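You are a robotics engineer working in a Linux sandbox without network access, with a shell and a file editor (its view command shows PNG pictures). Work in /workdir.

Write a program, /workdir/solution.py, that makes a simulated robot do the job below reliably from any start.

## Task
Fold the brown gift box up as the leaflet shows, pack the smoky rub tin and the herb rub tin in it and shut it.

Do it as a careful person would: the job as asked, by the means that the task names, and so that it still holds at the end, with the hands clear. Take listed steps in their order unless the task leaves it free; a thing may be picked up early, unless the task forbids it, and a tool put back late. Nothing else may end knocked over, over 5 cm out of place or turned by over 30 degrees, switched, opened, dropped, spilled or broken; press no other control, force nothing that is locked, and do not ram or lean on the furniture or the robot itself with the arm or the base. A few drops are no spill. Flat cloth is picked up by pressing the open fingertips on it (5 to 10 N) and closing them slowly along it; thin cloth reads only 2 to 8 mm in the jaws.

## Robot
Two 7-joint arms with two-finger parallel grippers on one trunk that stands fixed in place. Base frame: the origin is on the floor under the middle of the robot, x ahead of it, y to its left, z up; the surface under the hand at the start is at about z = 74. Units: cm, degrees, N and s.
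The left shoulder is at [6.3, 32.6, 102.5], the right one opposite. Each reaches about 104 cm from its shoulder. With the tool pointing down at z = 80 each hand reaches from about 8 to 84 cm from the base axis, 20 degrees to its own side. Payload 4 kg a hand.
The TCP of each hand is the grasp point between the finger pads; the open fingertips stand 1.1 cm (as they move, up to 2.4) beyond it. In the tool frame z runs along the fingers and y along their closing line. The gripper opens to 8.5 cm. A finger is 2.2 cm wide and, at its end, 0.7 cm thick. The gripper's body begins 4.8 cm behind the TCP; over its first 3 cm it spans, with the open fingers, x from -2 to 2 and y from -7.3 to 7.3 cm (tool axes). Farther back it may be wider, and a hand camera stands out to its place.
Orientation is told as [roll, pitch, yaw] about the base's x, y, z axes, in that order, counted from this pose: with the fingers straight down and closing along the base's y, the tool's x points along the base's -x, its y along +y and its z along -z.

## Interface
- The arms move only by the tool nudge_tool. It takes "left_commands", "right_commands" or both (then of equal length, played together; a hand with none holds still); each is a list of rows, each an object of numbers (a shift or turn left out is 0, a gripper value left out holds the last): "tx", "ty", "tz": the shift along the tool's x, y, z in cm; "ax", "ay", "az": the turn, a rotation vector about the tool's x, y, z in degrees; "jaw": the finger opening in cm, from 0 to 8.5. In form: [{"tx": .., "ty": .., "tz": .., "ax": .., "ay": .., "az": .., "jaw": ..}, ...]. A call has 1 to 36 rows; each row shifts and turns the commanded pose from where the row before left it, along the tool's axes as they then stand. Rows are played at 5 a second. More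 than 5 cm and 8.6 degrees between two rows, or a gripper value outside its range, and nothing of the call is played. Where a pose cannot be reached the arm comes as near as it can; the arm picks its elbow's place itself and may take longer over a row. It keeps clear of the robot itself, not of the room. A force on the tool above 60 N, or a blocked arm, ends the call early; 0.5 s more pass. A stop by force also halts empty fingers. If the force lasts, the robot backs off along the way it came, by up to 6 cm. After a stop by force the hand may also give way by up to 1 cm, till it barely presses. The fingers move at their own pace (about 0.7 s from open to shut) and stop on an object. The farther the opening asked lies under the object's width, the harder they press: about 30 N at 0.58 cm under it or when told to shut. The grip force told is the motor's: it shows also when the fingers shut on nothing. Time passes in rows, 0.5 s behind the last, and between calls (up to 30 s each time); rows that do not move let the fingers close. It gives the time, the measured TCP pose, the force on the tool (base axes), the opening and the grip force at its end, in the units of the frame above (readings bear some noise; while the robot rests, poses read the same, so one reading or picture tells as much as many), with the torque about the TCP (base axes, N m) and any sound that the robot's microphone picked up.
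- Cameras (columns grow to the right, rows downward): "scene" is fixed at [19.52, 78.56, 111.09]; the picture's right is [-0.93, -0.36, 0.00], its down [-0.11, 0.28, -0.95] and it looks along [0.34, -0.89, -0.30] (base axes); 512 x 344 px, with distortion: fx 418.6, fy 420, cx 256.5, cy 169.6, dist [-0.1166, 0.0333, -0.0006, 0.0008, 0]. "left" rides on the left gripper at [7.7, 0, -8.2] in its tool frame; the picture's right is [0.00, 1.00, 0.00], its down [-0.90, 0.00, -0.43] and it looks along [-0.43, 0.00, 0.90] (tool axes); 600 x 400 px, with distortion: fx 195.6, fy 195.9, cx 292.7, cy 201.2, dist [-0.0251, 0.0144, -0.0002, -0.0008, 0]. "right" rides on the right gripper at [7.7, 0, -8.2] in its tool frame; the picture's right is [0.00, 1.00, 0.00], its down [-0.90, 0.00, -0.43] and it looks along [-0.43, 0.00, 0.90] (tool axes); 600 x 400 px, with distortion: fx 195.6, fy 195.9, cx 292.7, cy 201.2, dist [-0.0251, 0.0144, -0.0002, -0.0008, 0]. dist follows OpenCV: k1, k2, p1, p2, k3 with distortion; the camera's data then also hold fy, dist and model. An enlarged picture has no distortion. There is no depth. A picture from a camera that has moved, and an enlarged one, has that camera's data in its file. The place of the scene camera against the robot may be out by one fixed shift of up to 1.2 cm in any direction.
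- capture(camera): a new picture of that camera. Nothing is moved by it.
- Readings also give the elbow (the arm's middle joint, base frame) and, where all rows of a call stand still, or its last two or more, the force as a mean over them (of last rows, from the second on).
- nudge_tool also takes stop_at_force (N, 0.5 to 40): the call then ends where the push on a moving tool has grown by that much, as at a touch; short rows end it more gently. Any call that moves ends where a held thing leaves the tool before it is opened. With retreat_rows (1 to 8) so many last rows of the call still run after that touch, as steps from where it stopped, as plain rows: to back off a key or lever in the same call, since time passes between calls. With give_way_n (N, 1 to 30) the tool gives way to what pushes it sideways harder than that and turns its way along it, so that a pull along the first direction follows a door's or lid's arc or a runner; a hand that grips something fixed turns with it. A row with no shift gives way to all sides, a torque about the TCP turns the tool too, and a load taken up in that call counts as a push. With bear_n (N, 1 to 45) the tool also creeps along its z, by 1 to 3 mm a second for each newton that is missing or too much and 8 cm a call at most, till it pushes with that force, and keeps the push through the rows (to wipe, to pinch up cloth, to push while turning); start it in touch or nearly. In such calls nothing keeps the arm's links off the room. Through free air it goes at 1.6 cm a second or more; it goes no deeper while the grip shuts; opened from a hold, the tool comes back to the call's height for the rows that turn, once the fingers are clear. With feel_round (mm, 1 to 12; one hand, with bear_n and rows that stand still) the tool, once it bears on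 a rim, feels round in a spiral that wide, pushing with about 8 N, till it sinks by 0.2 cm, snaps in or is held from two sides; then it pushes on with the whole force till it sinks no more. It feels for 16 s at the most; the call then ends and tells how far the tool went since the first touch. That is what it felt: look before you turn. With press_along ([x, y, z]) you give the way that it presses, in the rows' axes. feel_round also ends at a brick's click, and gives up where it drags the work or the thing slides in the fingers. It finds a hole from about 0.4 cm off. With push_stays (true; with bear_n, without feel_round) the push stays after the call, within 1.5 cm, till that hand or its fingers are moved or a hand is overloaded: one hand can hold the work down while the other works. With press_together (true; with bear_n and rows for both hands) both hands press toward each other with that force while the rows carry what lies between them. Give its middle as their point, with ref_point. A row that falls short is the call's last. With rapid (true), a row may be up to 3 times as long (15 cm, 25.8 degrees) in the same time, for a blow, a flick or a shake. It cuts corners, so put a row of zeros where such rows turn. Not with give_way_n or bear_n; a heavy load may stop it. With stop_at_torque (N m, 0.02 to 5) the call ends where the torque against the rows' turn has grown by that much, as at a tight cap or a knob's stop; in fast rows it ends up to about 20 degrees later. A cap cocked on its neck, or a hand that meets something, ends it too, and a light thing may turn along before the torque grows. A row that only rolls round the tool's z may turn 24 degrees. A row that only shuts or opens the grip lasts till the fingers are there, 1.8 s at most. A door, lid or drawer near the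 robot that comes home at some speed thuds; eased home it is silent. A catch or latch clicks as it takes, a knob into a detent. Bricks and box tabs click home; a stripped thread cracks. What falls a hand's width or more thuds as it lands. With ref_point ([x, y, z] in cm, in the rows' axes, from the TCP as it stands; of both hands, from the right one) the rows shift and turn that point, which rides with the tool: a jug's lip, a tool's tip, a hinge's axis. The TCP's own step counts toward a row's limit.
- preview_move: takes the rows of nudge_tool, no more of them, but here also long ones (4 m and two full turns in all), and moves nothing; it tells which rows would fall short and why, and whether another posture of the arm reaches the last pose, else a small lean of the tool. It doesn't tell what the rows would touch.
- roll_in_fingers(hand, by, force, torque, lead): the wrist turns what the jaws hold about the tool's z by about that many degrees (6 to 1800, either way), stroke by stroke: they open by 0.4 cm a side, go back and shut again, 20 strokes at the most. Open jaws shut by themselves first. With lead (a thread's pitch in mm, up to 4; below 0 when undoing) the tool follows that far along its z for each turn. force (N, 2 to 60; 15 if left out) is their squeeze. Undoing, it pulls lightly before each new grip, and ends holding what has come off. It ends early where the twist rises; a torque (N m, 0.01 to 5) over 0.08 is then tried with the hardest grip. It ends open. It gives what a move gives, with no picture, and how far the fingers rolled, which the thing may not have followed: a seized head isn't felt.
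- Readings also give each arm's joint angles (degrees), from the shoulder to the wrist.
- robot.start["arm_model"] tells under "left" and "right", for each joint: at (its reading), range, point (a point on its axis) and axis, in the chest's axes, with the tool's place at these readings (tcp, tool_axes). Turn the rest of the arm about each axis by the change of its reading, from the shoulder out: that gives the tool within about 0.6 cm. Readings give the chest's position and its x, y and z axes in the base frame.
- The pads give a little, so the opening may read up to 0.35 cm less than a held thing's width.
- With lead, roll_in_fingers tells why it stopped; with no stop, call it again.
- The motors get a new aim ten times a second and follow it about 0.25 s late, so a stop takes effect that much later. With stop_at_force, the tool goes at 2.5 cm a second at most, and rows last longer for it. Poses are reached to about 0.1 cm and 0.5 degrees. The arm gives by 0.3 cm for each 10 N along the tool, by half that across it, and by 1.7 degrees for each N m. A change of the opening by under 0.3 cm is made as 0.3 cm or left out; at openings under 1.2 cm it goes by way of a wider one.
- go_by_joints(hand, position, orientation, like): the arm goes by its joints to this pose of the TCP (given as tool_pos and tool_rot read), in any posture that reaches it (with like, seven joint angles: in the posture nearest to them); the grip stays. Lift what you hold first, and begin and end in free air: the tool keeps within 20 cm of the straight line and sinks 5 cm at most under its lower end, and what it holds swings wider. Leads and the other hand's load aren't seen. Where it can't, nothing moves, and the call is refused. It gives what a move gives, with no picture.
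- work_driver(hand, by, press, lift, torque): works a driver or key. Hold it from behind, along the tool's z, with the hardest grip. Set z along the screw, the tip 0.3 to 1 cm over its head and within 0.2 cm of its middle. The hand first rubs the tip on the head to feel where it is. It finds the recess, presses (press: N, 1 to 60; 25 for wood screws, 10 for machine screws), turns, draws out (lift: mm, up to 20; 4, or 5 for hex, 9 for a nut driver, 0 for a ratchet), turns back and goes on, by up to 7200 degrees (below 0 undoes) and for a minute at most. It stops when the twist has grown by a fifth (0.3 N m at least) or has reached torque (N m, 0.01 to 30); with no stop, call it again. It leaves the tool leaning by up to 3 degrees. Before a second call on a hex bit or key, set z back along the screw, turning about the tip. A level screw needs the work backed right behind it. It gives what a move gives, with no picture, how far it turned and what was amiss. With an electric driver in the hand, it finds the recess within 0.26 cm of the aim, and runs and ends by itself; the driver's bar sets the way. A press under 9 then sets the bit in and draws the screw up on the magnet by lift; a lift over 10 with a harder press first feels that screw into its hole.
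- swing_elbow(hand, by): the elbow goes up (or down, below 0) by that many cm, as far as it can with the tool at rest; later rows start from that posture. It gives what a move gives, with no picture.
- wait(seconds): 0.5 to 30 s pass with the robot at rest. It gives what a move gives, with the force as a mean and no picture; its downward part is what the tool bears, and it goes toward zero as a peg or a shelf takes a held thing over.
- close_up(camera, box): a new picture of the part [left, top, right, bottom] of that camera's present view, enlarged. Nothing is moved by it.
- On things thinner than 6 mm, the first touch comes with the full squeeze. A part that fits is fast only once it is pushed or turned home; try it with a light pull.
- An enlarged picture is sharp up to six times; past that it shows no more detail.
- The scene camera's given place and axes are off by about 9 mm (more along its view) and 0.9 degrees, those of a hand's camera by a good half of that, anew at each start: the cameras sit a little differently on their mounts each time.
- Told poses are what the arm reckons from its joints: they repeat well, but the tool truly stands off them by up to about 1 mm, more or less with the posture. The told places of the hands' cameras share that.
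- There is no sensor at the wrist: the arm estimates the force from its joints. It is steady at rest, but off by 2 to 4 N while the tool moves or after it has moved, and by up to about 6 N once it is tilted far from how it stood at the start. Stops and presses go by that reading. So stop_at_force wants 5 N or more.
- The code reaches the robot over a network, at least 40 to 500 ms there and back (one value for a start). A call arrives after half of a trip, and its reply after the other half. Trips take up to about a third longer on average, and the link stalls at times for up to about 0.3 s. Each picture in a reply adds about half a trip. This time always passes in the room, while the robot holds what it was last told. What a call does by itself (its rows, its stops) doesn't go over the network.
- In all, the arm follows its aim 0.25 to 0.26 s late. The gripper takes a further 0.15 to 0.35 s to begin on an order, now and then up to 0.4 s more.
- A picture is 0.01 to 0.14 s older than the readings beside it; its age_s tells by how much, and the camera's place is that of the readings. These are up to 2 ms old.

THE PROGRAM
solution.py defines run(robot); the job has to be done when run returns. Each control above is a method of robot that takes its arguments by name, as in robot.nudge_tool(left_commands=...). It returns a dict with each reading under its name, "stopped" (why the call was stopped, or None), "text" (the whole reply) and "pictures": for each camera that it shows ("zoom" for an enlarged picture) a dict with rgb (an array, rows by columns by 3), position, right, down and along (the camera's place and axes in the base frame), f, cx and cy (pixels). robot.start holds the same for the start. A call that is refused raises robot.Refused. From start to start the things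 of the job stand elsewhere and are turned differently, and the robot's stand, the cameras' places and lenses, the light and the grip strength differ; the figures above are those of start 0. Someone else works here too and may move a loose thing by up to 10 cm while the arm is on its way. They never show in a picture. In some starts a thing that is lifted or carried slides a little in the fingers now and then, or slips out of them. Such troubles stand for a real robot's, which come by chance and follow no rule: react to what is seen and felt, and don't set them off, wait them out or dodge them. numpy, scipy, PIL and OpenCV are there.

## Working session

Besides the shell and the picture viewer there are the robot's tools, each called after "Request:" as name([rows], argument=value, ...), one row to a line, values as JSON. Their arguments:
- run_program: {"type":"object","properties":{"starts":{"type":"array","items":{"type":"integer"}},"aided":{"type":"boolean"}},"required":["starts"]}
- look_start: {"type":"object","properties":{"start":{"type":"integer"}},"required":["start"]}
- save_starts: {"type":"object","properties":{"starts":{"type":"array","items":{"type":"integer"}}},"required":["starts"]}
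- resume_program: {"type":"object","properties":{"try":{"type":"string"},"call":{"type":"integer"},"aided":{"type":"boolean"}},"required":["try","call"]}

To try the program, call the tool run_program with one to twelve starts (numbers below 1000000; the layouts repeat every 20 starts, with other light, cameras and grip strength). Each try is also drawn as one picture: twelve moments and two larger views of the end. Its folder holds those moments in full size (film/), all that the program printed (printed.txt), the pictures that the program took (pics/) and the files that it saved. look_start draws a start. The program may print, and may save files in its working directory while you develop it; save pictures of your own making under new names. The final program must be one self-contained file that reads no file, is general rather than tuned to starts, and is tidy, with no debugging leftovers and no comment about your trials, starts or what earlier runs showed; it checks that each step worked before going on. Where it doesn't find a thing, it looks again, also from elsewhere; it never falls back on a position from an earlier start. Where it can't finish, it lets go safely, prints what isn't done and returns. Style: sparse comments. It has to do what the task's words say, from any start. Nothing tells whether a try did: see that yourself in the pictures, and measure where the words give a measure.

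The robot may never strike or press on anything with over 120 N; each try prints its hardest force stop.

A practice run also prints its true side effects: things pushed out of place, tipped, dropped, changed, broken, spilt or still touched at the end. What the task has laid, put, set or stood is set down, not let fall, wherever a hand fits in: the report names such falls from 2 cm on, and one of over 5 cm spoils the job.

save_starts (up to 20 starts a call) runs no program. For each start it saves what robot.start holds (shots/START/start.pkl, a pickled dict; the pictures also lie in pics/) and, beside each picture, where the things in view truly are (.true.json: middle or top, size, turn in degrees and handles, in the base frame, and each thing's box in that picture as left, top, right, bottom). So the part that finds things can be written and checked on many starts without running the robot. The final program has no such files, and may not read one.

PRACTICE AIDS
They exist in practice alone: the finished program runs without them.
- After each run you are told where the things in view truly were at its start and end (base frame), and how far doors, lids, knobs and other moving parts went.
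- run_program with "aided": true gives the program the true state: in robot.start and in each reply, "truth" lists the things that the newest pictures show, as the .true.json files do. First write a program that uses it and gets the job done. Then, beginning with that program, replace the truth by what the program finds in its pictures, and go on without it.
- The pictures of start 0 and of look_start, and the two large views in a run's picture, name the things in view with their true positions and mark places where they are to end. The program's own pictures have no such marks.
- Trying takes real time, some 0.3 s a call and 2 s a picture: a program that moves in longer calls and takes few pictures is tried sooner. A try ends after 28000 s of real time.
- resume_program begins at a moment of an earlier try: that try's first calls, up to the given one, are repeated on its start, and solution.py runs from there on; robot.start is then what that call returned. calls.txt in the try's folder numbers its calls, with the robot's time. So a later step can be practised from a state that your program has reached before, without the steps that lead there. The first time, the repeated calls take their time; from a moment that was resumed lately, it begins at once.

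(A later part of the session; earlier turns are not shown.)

```bash
cd /workdir; cat src/a_core.py src/b_card.py
```

```text
"""Folds the gift box as its leaflet shows, packs the two rub tins and shuts it."""
import math
import re
from typing import NamedTuple

import cv2
import numpy as np
from scipy import ndimage, optimize, spatial
from scipy.spatial.transform import Rotation

HANDS = ('left', 'right')
SIDE = {'left': -1, 'right': 1}
OTHER = {'left': 'right', 'right': 'left'}
X, Y, Z = np.eye(3)
DOWN = np.diag([-1.0, 1.0, -1.0])
TABLE = 74.0
CARD = 0.3
PAD = 0.75
OPEN = 8.5
JAW_STEP = 0.31
FAST, EASY, SLOW, CREEP = 4.0, 1.5, 0.7, 0.35  # cm a row


class Failed(Exception):
    pass


def sin(degrees):
    return math.sin(math.radians(degrees))


def cos(degrees):
    return math.cos(math.radians(degrees))


def unit(v):
    return np.asarray(v, float) / np.linalg.norm(v)


def turn(axis, degrees):
    return cv2.Rodrigues(unit(axis) * math.radians(degrees))[0]


def rotvec(R):
    return Rotation.from_matrix(R).as_rotvec()


def wrap(degrees):
    return (degrees + 180) % 360 - 180


def finger_length(jaw):
    return float(np.interp(jaw, [0, 2, 4, 6, 7.5, 8.5], [2.36, 2.36, 2.21, 1.86, 1.46, 1.08]))


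class Pose(NamedTuple):
    """A hand's pose, by the point midway between its fingertips, and the pace of the way there."""
    tip: np.ndarray
    R: np.ndarray
    jaw: float
    step: float = FAST

    @property
    def tcp(self):
        return self.tip - self.R[:, 2] * finger_length(self.jaw)

    def but(self, shift=0, **changes):
        return self._replace(tip=self.tip + shift, **changes)

    def backed(self, by, **changes):
        return self.but(-self.R[:, 2] * by, **changes)


class Frame(NamedTuple):
    """The box's frame: x to its right, y to its lid, z up from the table. side = -1 mirrors x."""
    x: float
    y: float
    yaw: float
    z: float = TABLE
    side: int = 1

    def of(self, hand):
        return self._replace(side=SIDE[hand])

    def vector(self, v):
        return turn(Z, self.yaw) @ (np.asarray(v, float) * (self.side, 1, 1))

    def point(self, p):
        return self.vector(p) + (self.x, self.y, self.z)

    def local(self, p):
        return turn(Z, -self.yaw) @ (np.asarray(p, float) - (self.x, self.y, self.z)) * (self.side, 1, 1)

    def pose(self, tip, up, camera, jaw, step=FAST):
        """up runs from the fingertips to the wrist; camera is the side that the camera stands on."""
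        z = -unit(self.vector(up))
        y = unit(np.cross(z, self.vector(camera)))
        return Pose(self.point(tip), np.column_stack([np.cross(y, z), y, z]), jaw, step)


def blend(a, b, t):
    return Pose(a.tip + (b.tip - a.tip) * t, a.R @ cv2.Rodrigues(rotvec(a.R.T @ b.R) * t)[0], a.jaw + (b.jaw - a.jaw) * t, b.step)


def between(a, b):
    """Rows from a to b at b's pace."""
    length = max(np.linalg.norm(b.tip - a.tip), np.linalg.norm(b.tcp - a.tcp), abs(b.jaw - a.jaw) / 2)
    swing = np.degrees(np.linalg.norm(rotvec(a.R.T @ b.R)))
    n = max(1, math.ceil(length / b.step - 0.01), math.ceil(swing / np.clip(7 * b.step, 3, 8.4) - 0.01))
    return [blend(a, b, t) for t in np.arange(1, n + 1) / n]


def rows_along(start, waypoints):
    rows = []
    for pose in waypoints:
        rows += between(rows[-1] if rows else start, pose)
    return rows


def hand_spheres(pose):
    """Centres and radii of spheres that cover a hand."""
    parts = [(0, 0, -10, 4), (0, 0, -15, 4.4), (0, 0, -22, 4.6), (0, 0, -30, 4.6), (7.9, 0, -11.9, 2.3), (-5.2, 0, -12.4, 2.4)]
    for s in (-1, 1):
        half = pose.jaw / 2
        parts += [(0, s * (half + 0.4), -1, 1.2), (0, s * (half + 1.5), -4.6, 1.6), (0, s * (4.8 + half / 4), -8.8, 1.6), (6, 3 * s, -18.4, 2.3)]
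    parts = np.array(parts)
    return pose.tip + parts[:, :3] @ pose.R.T, parts[:, 3]


def clearance(a, b):
    (p, r), (q, s) = hand_spheres(a), hand_spheres(b)
    return float((np.linalg.norm(p[:, None] - q, axis=2) - r[:, None] - s).min())


class Linkage:
    """One arm's joints, to tell which poses it reaches and in what posture."""
    EASY_POSTURE = np.array([-8, 30, -42, 82, 20, 76, 145.0])

    def __init__(self, model, chest):
        self.at, self.limits = np.array(model['at']), np.array(model['range'])
        self.points, self.axes = np.array(model['point']) + chest, np.array([unit(a) for a in model['axis']])
        self.tcp, self.R = np.array(model['tcp']) + chest, np.array(model['tool_axes']).T
        self.handedness = np.sign(self.axes[6] @ self.R[:, 2])

    def forward(self, q):
        R, t, points, axes = np.eye(3), np.zeros(3), [], []
        for p, a, angle in zip(self.points, self.axes, q - self.at):
            points.append(R @ p + t)
            axes.append(R @ a)
            M = turn(a, angle)
            t, R = t + R @ (p - M @ p), R @ M
        return R @ self.tcp + t, R @ self.R, np.array(points), np.array(axes)

    def solve(self, pose, q=None):
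        """Joint angles for a pose, reached from q or afresh, and the degrees that are left to the nearest limit."""
        fresh = q is None
        q = (self.EASY_POSTURE if fresh else q).copy()
        for _ in range(60):
            tcp, R, points, axes = self.forward(q)
            error = np.r_[(pose.tcp - tcp) / 30, rotvec(pose.R @ R.T)]
            if np.linalg.norm(error) < 0.003:
                break
            J = np.r_[np.cross(axes, tcp - points).T / 30, axes.T]
            change = np.degrees(J.T @ np.linalg.solve(J @ J.T + 0.002 * np.eye(6), error))
            q += change * min(1, 20 / np.abs(change[:6]).max())
        else:
            return q, -100.0
        if fresh:
            q[6] = wrap(q[6])
        room = np.minimum(q - self.limits[:, 0], self.limits[:, 1] - q)
        room[3] = min(room[3], q[3] - 20)
        return q, float(room.min())

    def room(self, poses):
        q, least = None, math.inf
        for pose in poses:
            q, room = self.solve(pose, q)
            least = min(least, room)
        return least


class Arms:
    def __init__(self, robot):
        self.robot = robot
        self.reading = robot.start
        self.linkage = {hand: Linkage(robot.start['arm_model'][hand], robot.start['chest position']) for hand in HANDS}
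        self.aim = {hand: self.measured(hand) for hand in HANDS}
        self.wanted = dict(self.aim)
        self.jaw = dict.fromkeys(HANDS, math.inf)
        self.heard = ''

    def measured(self, hand, jaw=None):
        R = Rotation.from_euler('xyz', self.reading[hand + '_tool_rot'], degrees=True).as_matrix() @ DOWN
        jaw = float(np.clip(self.width(hand), 0, OPEN)) if jaw is None else jaw
        return Pose(np.array(self.reading[hand + '_tool_pos']) + R[:, 2] * finger_length(jaw), R, jaw)

    def width(self, hand):
        return self.reading[hand + '_grip_width']

    def force(self, hand):
        return np.array(self.reading[hand + '_ft_force'])

    def spheres(self):
        """Centres and radii of spheres that cover both arms."""
        parts = [hand_spheres(self.measured(hand)) for hand in HANDS]
        for hand in HANDS:
            joints = self.linkage[hand].forward(np.array(self.reading[hand + '_joint angles']))[2]
            parts += [(np.linspace(joints[i], joints[i + 2], 8), np.full(8, 5.5)) for i in (1, 3)]
        return [np.concatenate(column) for column in zip(*parts)]

    def note(self, reply):
        self.reading = reply
        self.heard += str(reply.get('heard', ''))

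    def commands(self, hand, rows):
        last, commands = self.aim[hand], []
        jaws = [0.0 if pose.jaw < JAW_STEP else round(min(float(pose.jaw), OPEN), 3) for pose in rows]
        for pose, jaw in zip(rows, jaws):
            values = [*last.R.T @ (pose.tcp - last.tcp), *np.degrees(rotvec(last.R.T @ pose.R))]
            commands.append({key: round(float(v), 4) for key, v in zip(('tx', 'ty', 'tz', 'ax', 'ay', 'az'), values)})
            jaw = jaws[-1] if abs(jaw - jaws[-1]) < JAW_STEP else jaw
            if abs(jaw - self.jaw[hand]) >= JAW_STEP:
                commands[-1]['jaw'] = self.jaw[hand] = jaw
            last = pose
        return commands

    def move(self, paths, stop_at_force=None):
        """Plays the hands' waypoints together. Returns False if a touch ended the move."""
        rows = {hand: rows_along(self.aim[hand], path) for hand, path in paths.items()}
        self.wanted.update({hand: path[-1] for hand, path in paths.items()})
        options = {'stop_at_force': stop_at_force} if stop_at_force else {}
        for _ in range(40):
            for hand in HANDS:
                if not rows.get(hand) and self.aim[hand] is not self.wanted[hand]:
                    rows[hand] = between(self.aim[hand], self.wanted[hand])
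            rows = {hand: r for hand, r in rows.items() if r}
            if not rows:
                return True
            n = min(36, max(map(len, rows.values())))
            batch = {hand: (r + r[-1:] * n)[:n] for hand, r in rows.items()}
            self.note(self.robot.nudge_tool(**{hand + '_commands': self.commands(hand, r) for hand, r in batch.items()}, **options))
            stop = self.reading['stopped']
            if not stop:
                for hand in batch:
                    rows[hand] = rows[hand][n:]
                    self.aim[hand] = batch[hand][-1] if rows[hand] else self.wanted[hand]
                continue
            # A stop sets both hands' aims to where they stand.
            self.jaw.update(dict.fromkeys(batch, math.inf))
            row = int(re.search(r'row (\d+)|$', stop).group(1) or n) - 1
            for hand in HANDS:
                self.aim[hand] = self.measured(hand, batch[hand][min(row, n - 1)].jaw if hand in batch else self.aim[hand].jaw)
            if 'left the tool' not in stop:
                self.wanted.update({hand: self.aim[hand] for hand in paths})
                if stop_at_force:
                    return False
                raise Failed('the arm was stopped: ' + stop)
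            rows = {hand: rows_along(self.aim[hand], r[min(row, len(r) - 1):]) for hand, r in rows.items()}
        raise Failed('the arm kept stopping')

    def go(self, hand, *waypoints, **options):
        return self.move({hand: waypoints}, **options)

    def rise(self, hand, height):
        here = self.aim[hand]
        if here.tip[2] < TABLE + height - 0.1:
            self.go(hand, here.but(Z * (TABLE + height - here.tip[2]), step=FAST))

    def travel(self, hand, pose, height=14, slack=100):
        """Goes to a pose by way of this height over the table, in an easy posture and with the wrist unwound."""
        linkage, over = self.linkage[hand], pose.but(Z * max(0, TABLE + height - pose.tip[2]), step=FAST)
        self.rise(hand, height)
        here, easy, q = self.aim[hand], linkage.solve(over)[0], np.array(self.reading[hand + '_joint angles'])
        for row in between(here, over):
            q = linkage.solve(row, q)[0]
        if np.abs(q - easy)[:6].max() < slack:
            spin = (wrap(q[6]) - q[6]) * linkage.handedness
            way = [blend(here, over, t) for t in (1 / 3, 2 / 3, 1)]
            return self.go(hand, *[p.but(R=p.R @ turn(Z, spin * (i + 1) / 3)) for i, p in enumerate(way)], pose)
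        self.rise(hand, max(height, 20))
        over = over.but(Z * max(0, TABLE + 20 - over.tip[2]), jaw=self.aim[hand].jaw)
        angles = Rotation.from_matrix(over.R @ DOWN).as_euler('xyz', degrees=True)
        self.note(self.robot.go_by_joints(hand=hand, position=over.tcp.tolist(), orientation=angles.tolist(), like=easy.tolist()))
        self.aim[hand] = self.wanted[hand] = self.measured(hand, over.jaw)
        return self.go(hand, over.but(jaw=pose.jaw), pose)


# The blank, in its own frame.
HALF_DEPTH = 5.15
WALL, LID = 5.5, 9.95
EAR_X, SIDE_X, WING_X = 8.0, 8.32, 7.2
FRONT, BACK = -1, 1
TIN_RADIUS, TIN_HEIGHT = 2.55, 2.4


def cut_panels():
    """Each panel's parent and outline. An outline starts and ends at the ends of the panel's crease."""
    wide = lambda half: half + [(-x, y) for x, y in half[::-1]]
    deep = lambda half: half + [(x, -y) for x, y in half[::-1]]
    panels = {'floor': (None, wide([(SIDE_X, -HALF_DEPTH), (SIDE_X, HALF_DEPTH)])),
              'front wall': ('floor', wide([(8, -5.15), (8, -10.65), (1, -10.65), (0.7, -9.95), (0.01, -9.65)])),
              'back wall': ('floor', wide([(8, 5.15), (8, 10.65)])),
              'lid': ('back wall', wide([(7.2, 10.65), (7.2, 20.6)])),
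              'tuck': ('lid', wide([(6.65, 20.6), (6.65, 23.2), (6.3, 24.4), (5.6, 25.1), (4.5, 25.4)]))}
    ear = [(8, 5.45), (12.25, 5.45), (12.65, 5.85), (12.65, 8.9), (10.15, 10.3), (8, 10.45)]
    wing = [(7.2, 10.95), (7.9, 11.05), (8.65, 11.4), (9.4, 12), (10.2, 12.85), (11, 13.95), (11.7, 15.15), (11.7, 18.45), (7.2, 20)]
    for hand in HANDS:
        for name, parent, outline in (('outer wall', 'floor', deep([(SIDE_X, 5.3), (13.83, 5.3)])),
                                      ('wall top', f'{hand} outer wall', deep([(13.83, 4.93), (14.52, 4.93)])),
                                      ('inner wall', f'{hand} wall top', deep([(14.52, 4.9), (19.75, 4.65), (19.75, 1), (20.05, 1)])),
                                      ('front ear', 'front wall', [(x, -y) for x, y in ear]),
                                      ('back ear', 'back wall', ear), ('wing', 'lid', wing)):
            panels[f'{hand} {name}'] = parent, [(x * SIDE[hand], y) for x, y in outline]
    return {name: (parent, np.array([(x, y, CARD / 2) for x, y in outline])) for name, (parent, outline) in panels.items()}


PANELS = cut_panels()


def within(outline, points):
    """Which points lie within a flat outline."""
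    a, b = outline[:, None], np.roll(outline, -1, 0)[:, None]
    x, y = points[:, 0], points[:, 1]
    spans = (a[..., 1] > y) != (b[..., 1] > y)
    crossing = a[..., 0] + (y - a[..., 1]) * (b[..., 0] - a[..., 0]) / (b[..., 1] - a[..., 1] + 1e-9)
    return (spans & (x < crossing)).sum(0) % 2 == 1


def edge_points(outline, spacing=0.5):
    """Points along an outline, with the way out of it."""
    points, outward = [], []
    winding = np.sign(np.cross(outline, np.roll(outline, -1, 0))[:, 2].sum())
    for a, b in zip(outline, np.roll(outline, -1, 0)):
        n = round(np.linalg.norm(b - a) / spacing)
        points += [a + (b - a) * (i + 0.5) / n for i in range(n)]
        outward += [np.cross(unit(b - a), Z) * winding] * n
    return np.array(points), np.array(outward)


EDGES = {name: edge_points(outline) for name, (_, outline) in PANELS.items()}


class Card:
    """The blank with its creases folded by these angles, in the box's frame."""

    def __init__(self, folds):
        self.places = {'floor': (np.eye(3), np.zeros(3))}
        for name, (parent, outline) in list(PANELS.items())[1:]:
            axis, (R, t) = outline[-1] - outline[0], self.places[parent]
            M = turn(axis, folds.get(name, 0) * np.sign(np.cross(axis, outline.mean(0) - outline[0])[2]))
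            self.places[name] = R @ M, t + R @ (outline[0] - M @ outline[0])
        parts = [(EDGES[name][0] @ R.T + t, EDGES[name][1] @ R.T, np.tile(R[:, 2], (len(EDGES[name][0]), 1))) for name, (R, t) in self.places.items()]
        self.points, self.outward, self.normals = (np.concatenate(column) for column in zip(*parts))
        self.names = np.concatenate([[name] * len(EDGES[name][0]) for name in self.places])

    def edges(self, eye):
        """The edges as they show from this point, their directions, and which of them are in sight."""
        toward = eye - self.points
        face = -np.sign((toward * self.normals).sum(1) * (toward * self.outward).sum(1))
        seen = np.ones(len(self.points), bool)
        for name, (R, t) in self.places.items():
            outline, others = PANELS[name][1], self.names != name
            beside, origin = (self.points + self.outward * 0.45 - t) @ R, (eye - t) @ R
            seen &= ~(others & (np.abs(beside[:, 2] - CARD / 2) < 0.15) & (np.abs(self.normals @ R[:, 2]) > 0.9) & within(outline, beside))
            own = (self.points + self.outward * 0.1 - t) @ R
            share = (own[:, 2] - CARD / 2) / (own[:, 2] - origin[2] + 1e-9)
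            seen &= ~(others & (share > 0.002) & (share < 1) & within(outline, own + (origin - own) * share[:, None]))
        return self.points + self.normals * face[:, None] * CARD / 2, np.cross(self.normals, self.outward), seen
```

```bash
cd /workdir; cat src/c_eyes.py src/d_moves.py
```

```text
class View:
    """A picture without distortion. error is its camera's shift and turn on the mount, shared by that camera's pictures."""

    def __init__(self, picture, error, spheres):
        self.K = np.array([[picture['f'], 0, picture['cx']], [0, picture.get('fy', picture['f']), picture['cy']], [0, 0, 1]])
        self.size = picture['rgb'].shape[1::-1]
        maps = cv2.initUndistortRectifyMap(self.K, np.array(picture.get('dist', np.zeros(5)), float), None, self.K, self.size, cv2.CV_32FC1)
        self.rgb = cv2.remap(picture['rgb'], *maps, cv2.INTER_CUBIC, borderMode=cv2.BORDER_REPLICATE)
        self.told_axes, self.told_place = np.array([picture[k] for k in ('right', 'down', 'along')]), np.array(picture['position'])
        self.error, self.spheres = error, spheres
        logs = np.log(cv2.GaussianBlur(self.rgb.astype(np.float32), (0, 0), 0.8) + 12)
        self.warmth, self.redness = logs[..., 0] - logs[..., 2], logs[..., 0] - logs[..., 1]
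        self.lightness = logs.mean(2)
        gy, gx = np.gradient(np.dstack([self.lightness, 2 * self.warmth]), axis=(0, 1))
        self.tensor = np.dstack([(gx * gx).sum(2), (gy * gy).sum(2), (gx * gy).sum(2)])
        xx, yy, xy = self.tensor.transpose(2, 0, 1)
        self.grain = np.dstack([yy - xx, -2 * xy]) / (xx + yy + 0.05 ** 2)[..., None]

    @property
    def place(self):
        return self.told_place + self.error[:3] @ self.told_axes

    def project(self, points):
        lens = self.K @ cv2.Rodrigues(np.radians(self.error[3:]))[0] @ self.told_axes
        q = (points - self.place.astype(points.dtype)) @ lens.T.astype(points.dtype)
        return q[..., :2] / np.maximum(q[..., 2:], 1e-3)

    def sees(self, points):
        """Which points are in the picture and not behind the robot."""
        pixels, (centres, radii) = self.project(points), self.spheres
        rays, to_centres = points - self.place, centres - self.place
        lengths = np.linalg.norm(rays, axis=1)[:, None]
        ahead = rays / lengths @ to_centres.T
        hidden = ((to_centres ** 2).sum(1) - ahead ** 2 < radii ** 2) & (ahead > 0) & (ahead < lengths) & (np.linalg.norm(to_centres, axis=1) > radii + 0.5)
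        return ((pixels > 4) & (pixels < np.subtract(self.size, 5))).all(1) & ~hidden.any(1)

    def heading(self, points, directions):
        pixels = self.project(points)
        step = self.project(points + directions * 0.1) - pixels
        return pixels, step / (np.linalg.norm(step, axis=-1, keepdims=True) + 1e-9)

    def agreement(self, points, directions, blur):
        """How well edges in the picture run along these lines, from -1 to 1. Rows of lines in, rows of numbers out."""
        pixels, heading = self.heading(points.astype(np.float32), directions.astype(np.float32))
        grain = sample(cv2.GaussianBlur(self.grain, (0, 0), blur) if blur else self.grain, pixels)
        u, v = heading[..., 0], heading[..., 1]
        return grain[..., 0] * (u * u - v * v) + grain[..., 1] * 2 * u * v

    def nearest_edges(self, points, directions, reach):
        """Where the picture's edges cross the normals of these lines: pixels, normals and weights."""
        pixels, heading = self.heading(points, directions)
        normals, steps = heading[:, ::-1] * (1, -1), np.arange(-reach, reach + 0.1, 0.25)
        tensor = sample(self.tensor, pixels[:, None] + normals[:, None] * steps[:, None])
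        u, v = normals.T[..., None]
        strength = np.sqrt(np.maximum(tensor[..., 0] * u * u + tensor[..., 1] * v * v + 2 * tensor[..., 2] * u * v, 0))
        strength = ndimage.gaussian_filter1d(strength, 2, axis=1)
        best = (strength * (1 - 0.5 * (steps / reach) ** 2)).argmax(1)
        peak = strength[np.arange(len(best)), best]
        return pixels + normals * steps[best, None], normals, np.clip(peak / 0.06 - 0.3, 0, 1)


def sample(image, pixels):
    return cv2.remap(image, np.ascontiguousarray(pixels, np.float32), None, cv2.INTER_LINEAR)


def placed(frames, points, shift=True):
    """The same points in each of these frames, given as rows of x, y and yaw."""
    c, s = np.cos(np.radians(frames[:, 2:])), np.sin(np.radians(frames[:, 2:]))
    x, y, z = points.T
    return np.stack([c * x - s * y + frames[:, :1] * shift, s * x + c * y + frames[:, 1:2] * shift, z + TABLE * shift + 0 * c], -1)


def in_sight(view, card, box):
    points, directions, seen = card.edges(box.local(view.place))
    return points, directions, seen & view.sees(placed(np.array([box[:3]]), points)[0])


def scores(views, card, box, frames, blur, most=1000, anywhere=False):
    """How well the card matches the pictures in each of these frames, which lie about the box unless it may be anywhere."""
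    total, count = np.zeros(len(frames)), 0
    for view in views:
        points, directions, seen = card.edges(Z * 99) if anywhere else in_sight(view, card, box)
        chosen = np.flatnonzero(seen)[::max(1, round(seen.sum() / most))]
        if len(chosen):
            pixels = blur * view.K[0, 0] / np.linalg.norm(view.place - box.point((0, 0, 0)))
            for i in range(0, len(frames), 8000):
                part = frames[i:i + 8000].astype(np.float32)
                total[i:i + 8000] += view.agreement(placed(part, points[chosen]), placed(part, directions[chosen], False), pixels).sum(1)
            count += len(chosen)
    return total / max(count, 60)


def around(box, reach, step, swing, turn_step):
    shifts, turns = np.arange(-reach, reach + 0.01, step), np.arange(-swing, swing + 0.01, turn_step)
    return np.stack(np.meshgrid(shifts, shifts, turns), -1).reshape(-1, 3) + box[:3]


def best_frame(views, card, box, reach=1.5, swing=6):
    for frames, blur in (((reach, 0.5, swing, 2), 0.3), ((0.4, 0.2, 2, 1), 0.12)):
        frames = around(box, *frames)
        box = Frame(*frames[scores(views, card, box, frames, blur, 200).argmax()])
    return box


def search(views, card, box, reach, swing, anywhere=False):
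    """The frame in which the card matches best, from a rough search and a closer one about each of its peaks."""
    frames = around(box, reach, 1.25, swing, 5)
    rough, found = scores(views, card, box, frames, 0.65, 100, anywhere), []
    for _ in range(8):
        peak = frames[rough.argmax()]
        rough[(np.linalg.norm(frames[:, :2] - peak[:2], axis=1) < 3) & (np.abs(wrap(frames[:, 2] - peak[2])) < 12)] = -1
        found.append(best_frame(views, card, Frame(*peak)))
    return max(found, key=lambda frame: match(views, card, frame))


def match(views, card, box):
    return float(scores(views, card, box, np.array([box[:3]]), 0.08)[0])


def scan(views, folds, box, name, low, high):
    """The angle at which a crease matches the pictures best."""
    return max(np.arange(low, high + 1, 5), key=lambda angle: match(views, Card({**folds, name: angle}), box))


def fit(views, box, folds, names=(), errors=(), reaches=(3, 2, 1.5)):
    """Fits the box's frame to the pictures' edges, and with it the named folds and the cameras' errors, in place."""
    for reach in reaches:
        card, frame, pairs = Card(folds), np.array([box[:3]]), []
        for view in views:
            points, directions, seen = in_sight(view, card, box)
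            if seen.any():
                found = view.nearest_edges(placed(frame, points[seen])[0], placed(frame, directions[seen], False)[0], reach)
                pairs.append((view, seen, (points - card.points)[seen], *found))
        start = np.concatenate([box[:3], [folds[name] for name in names], *errors])
        usual = np.r_[start[:3 + len(names)], np.zeros(6 * len(errors))]
        firmness = np.r_[1, 1, 0.5, [0.2] * len(names), [3] * 6 * len(errors)]

        def misses(values):
            folds.update(zip(names, values[3:]))
            for error, new in zip(errors, values[3 + len(names):].reshape(-1, 6)):
                error[:] = new
            points = (Card(folds) if names else card).points
            gaps = [((view.project(placed(values[None, :3], points[seen] + face)[0]) - pixels) * normals).sum(1) * weights
                    for view, seen, face, pixels, normals, weights in pairs]
            gaps = np.concatenate([*gaps, []])
            return np.r_[gaps / np.hypot(1, gaps / 1.5), (values - usual) * firmness]

        values = optimize.least_squares(misses, start, max_nfev=10).x
        misses(values)
        box = Frame(*values[:3])
    return box


def close(a, b, distance, swing):
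    return math.dist(a[:2], b[:2]) < distance and abs(wrap(a.yaw - b.yaw)) < swing


def locate(views, box, before, expected):
    """The box's frame and folds after a step that was to bring the folds from before to expected, and how well they match."""
    best = box, before, -1
    for guess, reach in (({**before, **expected}, 0), (before, 0), ({**before, **expected}, 12), (before, 12)):
        folds = dict(guess)
        frame = search(views, Card(folds), box, reach, 40) if reach else best_frame(views, Card(folds), box)
        for name, angle in expected.items():
            ends = angle, before.get(name, 0)
            folds[name] = scan(views, folds, frame, name, min(ends) - 10, max(ends) + 10)
        frame = fit(views, frame, folds, list(expected))
        best = max(best, (frame, folds, match(views, Card(folds), frame)), key=lambda one: one[2])
        if best[2] > 0.5:
            break
    return best


def grid(low, high, step, z):
    x, y = np.mgrid[low[0]:high[0]:step, low[1]:high[1]:step]
    return np.dstack([x, y, np.full_like(x, z)])


def from_above(view, points, *images):
    """What the view shows at a grid of points, and where it shows them."""
    pixels = view.project(points)
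    seen = view.sees(points[::3, ::3].reshape(-1, 3)).reshape(points[::3, ::3].shape[:2])
    return seen.repeat(3, 0).repeat(3, 1)[:points.shape[0], :points.shape[1]], *[sample(image, pixels) for image in images]


def label_in(view, name, low, high, step, z):
    """The best likeness of a tin's lid, a coloured disc in a bare rim: its score and place."""
    points = grid(np.subtract(low, 3), np.add(high, 3), step, z)
    colour = view.redness - 0.33 if name == 'smoky' else np.minimum(-view.redness, view.warmth - view.redness)
    seen, colour = from_above(view, points, colour)
    x, y = np.mgrid[-round(3 / step):round(3 / step) + 1, -round(3 / step):round(3 / step) + 1] * step
    radius, sector = np.hypot(x, y), np.arctan2(y, x) // (math.pi / 3) % 6
    mean = lambda image, mask: cv2.filter2D(image.astype(np.float32), -1, (mask / mask.sum()).astype(np.float32), borderType=cv2.BORDER_CONSTANT)
    disc, rim = (radius > 1.2) & (radius < 2.05), (radius > 2.15) & (radius < 2.55)
    steps = np.array([mean(colour, disc & (sector == i)) - mean(colour, rim & (sector == i)) for i in range(6)])
    score = (steps.min(0) + steps.mean(0)) / 2 * (mean(seen, radius < 2.6) > 0.9) * (mean(colour, radius < 2) > 0.03)
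    best = np.unravel_index(score.argmax(), score.shape)
    return float(score[best]), points[best]


def find_tin(views, name, near=(50, -8), reach=(38, 62), floor=TABLE):
    found = [(*label_in(view, name, np.subtract(near, reach), np.add(near, reach), 0.2, floor + TIN_HEIGHT), view) for view in views]
    score, place, view = max(found, key=lambda one: one[0])
    return label_in(view, name, place[:2] - 0.6, place[:2] + 0.6, 0.08, place[2])[1] if score > 0.09 else None


class Bench:
    """A map of the table: how far each place is from its edge, and from what stands on it."""
    LOW, HIGH, STEP = (5, -80), (110, 70), 0.5

    def __init__(self, views, box):
        points = grid(self.LOW, self.HIGH, self.STEP, TABLE)
        local = (points - box.point((0, 0, 0))) @ turn(Z, box.yaw)
        blank = np.any([within(outline, local.reshape(-1, 3)) for _, outline in PANELS.values()], 0).reshape(points.shape[:2])
        blank = ndimage.binary_dilation(blank, iterations=3)
        near, free = ndimage.binary_dilation(blank, iterations=12) & ~blank, blank.copy()
        for view in views:
            seen, warmth, redness = from_above(view, points, view.warmth, view.redness)
            if (seen & near).sum() > 100:
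                wood = seen & (warmth > 0.45 * np.percentile(warmth[seen & near], 70)) & (redness > 0.05)
                free |= ndimage.binary_propagation(near, mask=ndimage.binary_opening(wood, iterations=2)) & wood
        corners = cv2.boxPoints(cv2.minAreaRect(np.argwhere(ndimage.binary_opening(free & ~blank, iterations=2))[:, ::-1].astype(np.int32)))
        top = cv2.fillConvexPoly(np.zeros(free.shape, np.uint8), np.round(corners).astype(np.int32), 1) > 0
        standing = ndimage.binary_opening(top & ~free, iterations=8)
        standing = ndimage.binary_dilation(standing, iterations=8, mask=top & ~free)
        self.points = points
        self.inside = (ndimage.distance_transform_edt(np.pad(top, 1))[1:-1, 1:-1] - ndimage.distance_transform_edt(~top)) * self.STEP
        self.clear = ndimage.distance_transform_edt(~(standing | (points[..., 0] < 14))) * self.STEP

    def at(self, field, points):
        cells = np.round((np.asarray(points)[..., :2] - self.LOW) / self.STEP).astype(int)
        return field[np.clip(cells[..., 0], 0, field.shape[0] - 1), np.clip(cells[..., 1], 0, field.shape[1] - 1)]


def along(angle, end=FRONT):
    """Up a front or back wall that is folded by this angle."""
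    return np.array([0, end * cos(angle), sin(angle)])


def inward(angle, end=FRONT):
    return np.array([0, -end * sin(angle), cos(angle)])


def on_wall(x, height, angle, off=0.0, end=FRONT):
    return np.array([x, end * HALF_DEPTH, CARD / 2]) + along(angle, end) * height + inward(angle, end) * off


def lean(x=0.0, y=0.0):
    return unit([math.tan(math.radians(x)), math.tan(math.radians(y)), 1])


def touching(box, point, normal, up, camera, step, jaw=0.0, card=CARD / 2):
    """The pose in which the fingertips just touch a panel through this point."""
    pose, normal = box.pose(point, up, camera, jaw, step), unit(box.vector(normal))
    corner = np.abs(normal @ pose.R[:, :2]) @ (1.1, PAD + jaw / 2)
    return pose.but(normal * (card + corner))


class Handle(NamedTuple):
    """Where a hand clamps the front wall, which serves as the blank's handle."""
    hand: str
    camera: np.ndarray
    x: float = 0.0
    height: float = 1.8
    cant: float = 0.0

    def pose(self, box, angle, jaw=0.0, step=SLOW):
        return box.pose(on_wall(self.x, self.height, angle), along(angle) * cos(self.cant) + X * sin(self.cant), self.camera, jaw, step)


def edge_pusher(box, handle, angle, into, z=0.0, step=CREEP):
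    """The outer finger's pad against the front wall's edge."""
    pad = on_wall(handle.x, WALL, angle) + (0, into, z - CARD / 2)
    return box.pose(pad - along(-6) * 2, inward(-6), handle.camera, 4.0, step)


def anchor(box, handle, bearing, camera, z, step=FAST):
    """Shut fingers on the floor, leaning away."""
    away = np.array([sin(bearing), cos(bearing), 0])
    return touching(box, (handle.x / 5, 2.6, CARD / 2 + z), Z, Z * cos(33) + away * sin(33), np.cross(away, Z) * camera, step)


def lift_front_wall(arms, box, handle, bearing, side):
    """One hand holds the floor down; the other pushes on the flat wall's edge, so that friction lifts it, and clamps it."""
    hand, other = handle.hand, OTHER[handle.hand]
    holder = lambda z, step: anchor(box, handle, bearing, side, z, step)
    pusher = lambda *args: edge_pusher(box, handle, *args)
    arms.move({other: [holder(0.4, EASY), holder(-1.9, CREEP)], hand: [pusher(0, -1.2, 0.6, EASY), pusher(0, -1.2, -0.05)]})
    arms.go(hand, pusher(0, 0.2, -0.2), pusher(0, 1.6, -0.2))
    arms.go(hand, *[pusher(angle, 1.6, 0, SLOW) for angle in (0, 4, 12, 20, 28, 34)], pusher(20, 0.8, 0, SLOW), pusher(0, -0.5, 0, SLOW))
    # The wall now stands a little open, so that its edge comes to lie well up the pad.
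    arms.go(hand, pusher(7, 1.5, -0.65), *[pusher(angle, 1.5, -0.65, SLOW) for angle in range(15, 48, 8)])
    arms.go(hand, pusher(60, 1.2, -1.6), handle.pose(box, 84, 3.7, CREEP).but(box.vector((0, 1.7, 0.6))))
    arms.go(hand, *[handle.pose(box, 84, 0, CREEP)] * 4)
    arms.go(other, holder(1, EASY), holder(1, FAST).backed(12))


def overfold(arms, box, handle):
    """Card springs back by half, so the wall is folded far past upright."""
    arms.go(handle.hand, *[handle.pose(box, angle) for angle in range(95, 136, 8)],
            *[handle.pose(box, angle, step=EASY) for angle in range(122, 69, -13)])


def carry(arms, handle, frames):
    arms.go(handle.hand, *[handle.pose(frame, 74, step=0.9).but(Z * 0.8) for frame in frames], handle.pose(frames[-1], 70))


def over_handle(box, handle, angle):
    return handle.pose(box, max(angle, 76), 4.0)._replace(tip=box.point(on_wall(handle.x, handle.height + 1.2, angle) - Z * 1.2)).backed(6)


def take_handle(arms, box, handle, angle):
    arms.go(handle.hand, over_handle(box, handle, angle).backed(-6, step=EASY))
    arms.go(handle.hand, *[handle.pose(box, max(angle, 76))] * 4)


def drop_handle(arms, box, handle, angle=72):
    open_jaws = handle.pose(box, angle, 3.0, EASY)
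    arms.go(handle.hand, handle.pose(box, angle), open_jaws, open_jaws)
    arms.go(handle.hand, open_jaws.backed(7))


def lid_grip(box, x, wall, lid, step=SLOW, jaw=0.0, depth=1.8):
    """Jaws over the tuck and on the lid; both angles are taken from the table."""
    return box.pose(on_wall(x, WALL, wall, end=BACK) + along(lid, BACK) * (LID - depth), along(lid, BACK), -X, jaw, step)


def lid_reach(box):
    return box.pose((3, 18.6, 8.0), along(18, BACK), -X, 8.0, EASY).backed(1.4)


def clamp_lid(arms, box, handle):
    """The handle tips the blank, so that the other hand's jaws get round the lid."""
    hand, other = handle.hand, OTHER[handle.hand]
    reach = lid_reach(box.of(other))
    arms.travel(other, reach.backed(12, step=FAST))
    arms.go(hand, *[handle.pose(box, angle, step=EASY).but(Z * lift) for angle, lift in ((55, 2), (40, 4), (28, 5))])
    arms.go(other, reach)
    arms.go(other, *[reach.backed(-1.4, jaw=0.0)] * 3)


def fold_back_wall(arms, box, handle):
    """The lid serves as the crank that folds the back wall far over."""
    hand, other = handle.hand, OTHER[handle.hand]
    crank = lambda *args: lid_grip(box.of(other), 3, *args)
    offer = lambda angle, lift: handle.pose(box, angle, step=EASY).but(Z * lift)
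    arms.move({hand: [offer(45, 3), offer(65, 1), offer(80, 0)], other: [crank(38, 45)]})
    arms.go(other, crank(50, 60), crank(65, 75), crank(80, 88))
    arms.move({other: [crank(95, 92), crank(110, 92), crank(125, 94), crank(135, 96)], hand: [handle.pose(box, 60)]})
    arms.go(other, crank(150, 98), crank(162, 98, CREEP), crank(162, 98, CREEP).but(-Z * 2.2))
    arms.move({other: [crank(140, 98), crank(120, 95), crank(100, 85), crank(90, 70)], hand: [handle.pose(box, 60)] * 8 + [handle.pose(box, 75)]})
    free = crank(90, 70, EASY, 3.0)
    arms.go(other, free, free)
    arms.go(other, free.backed(9))
```

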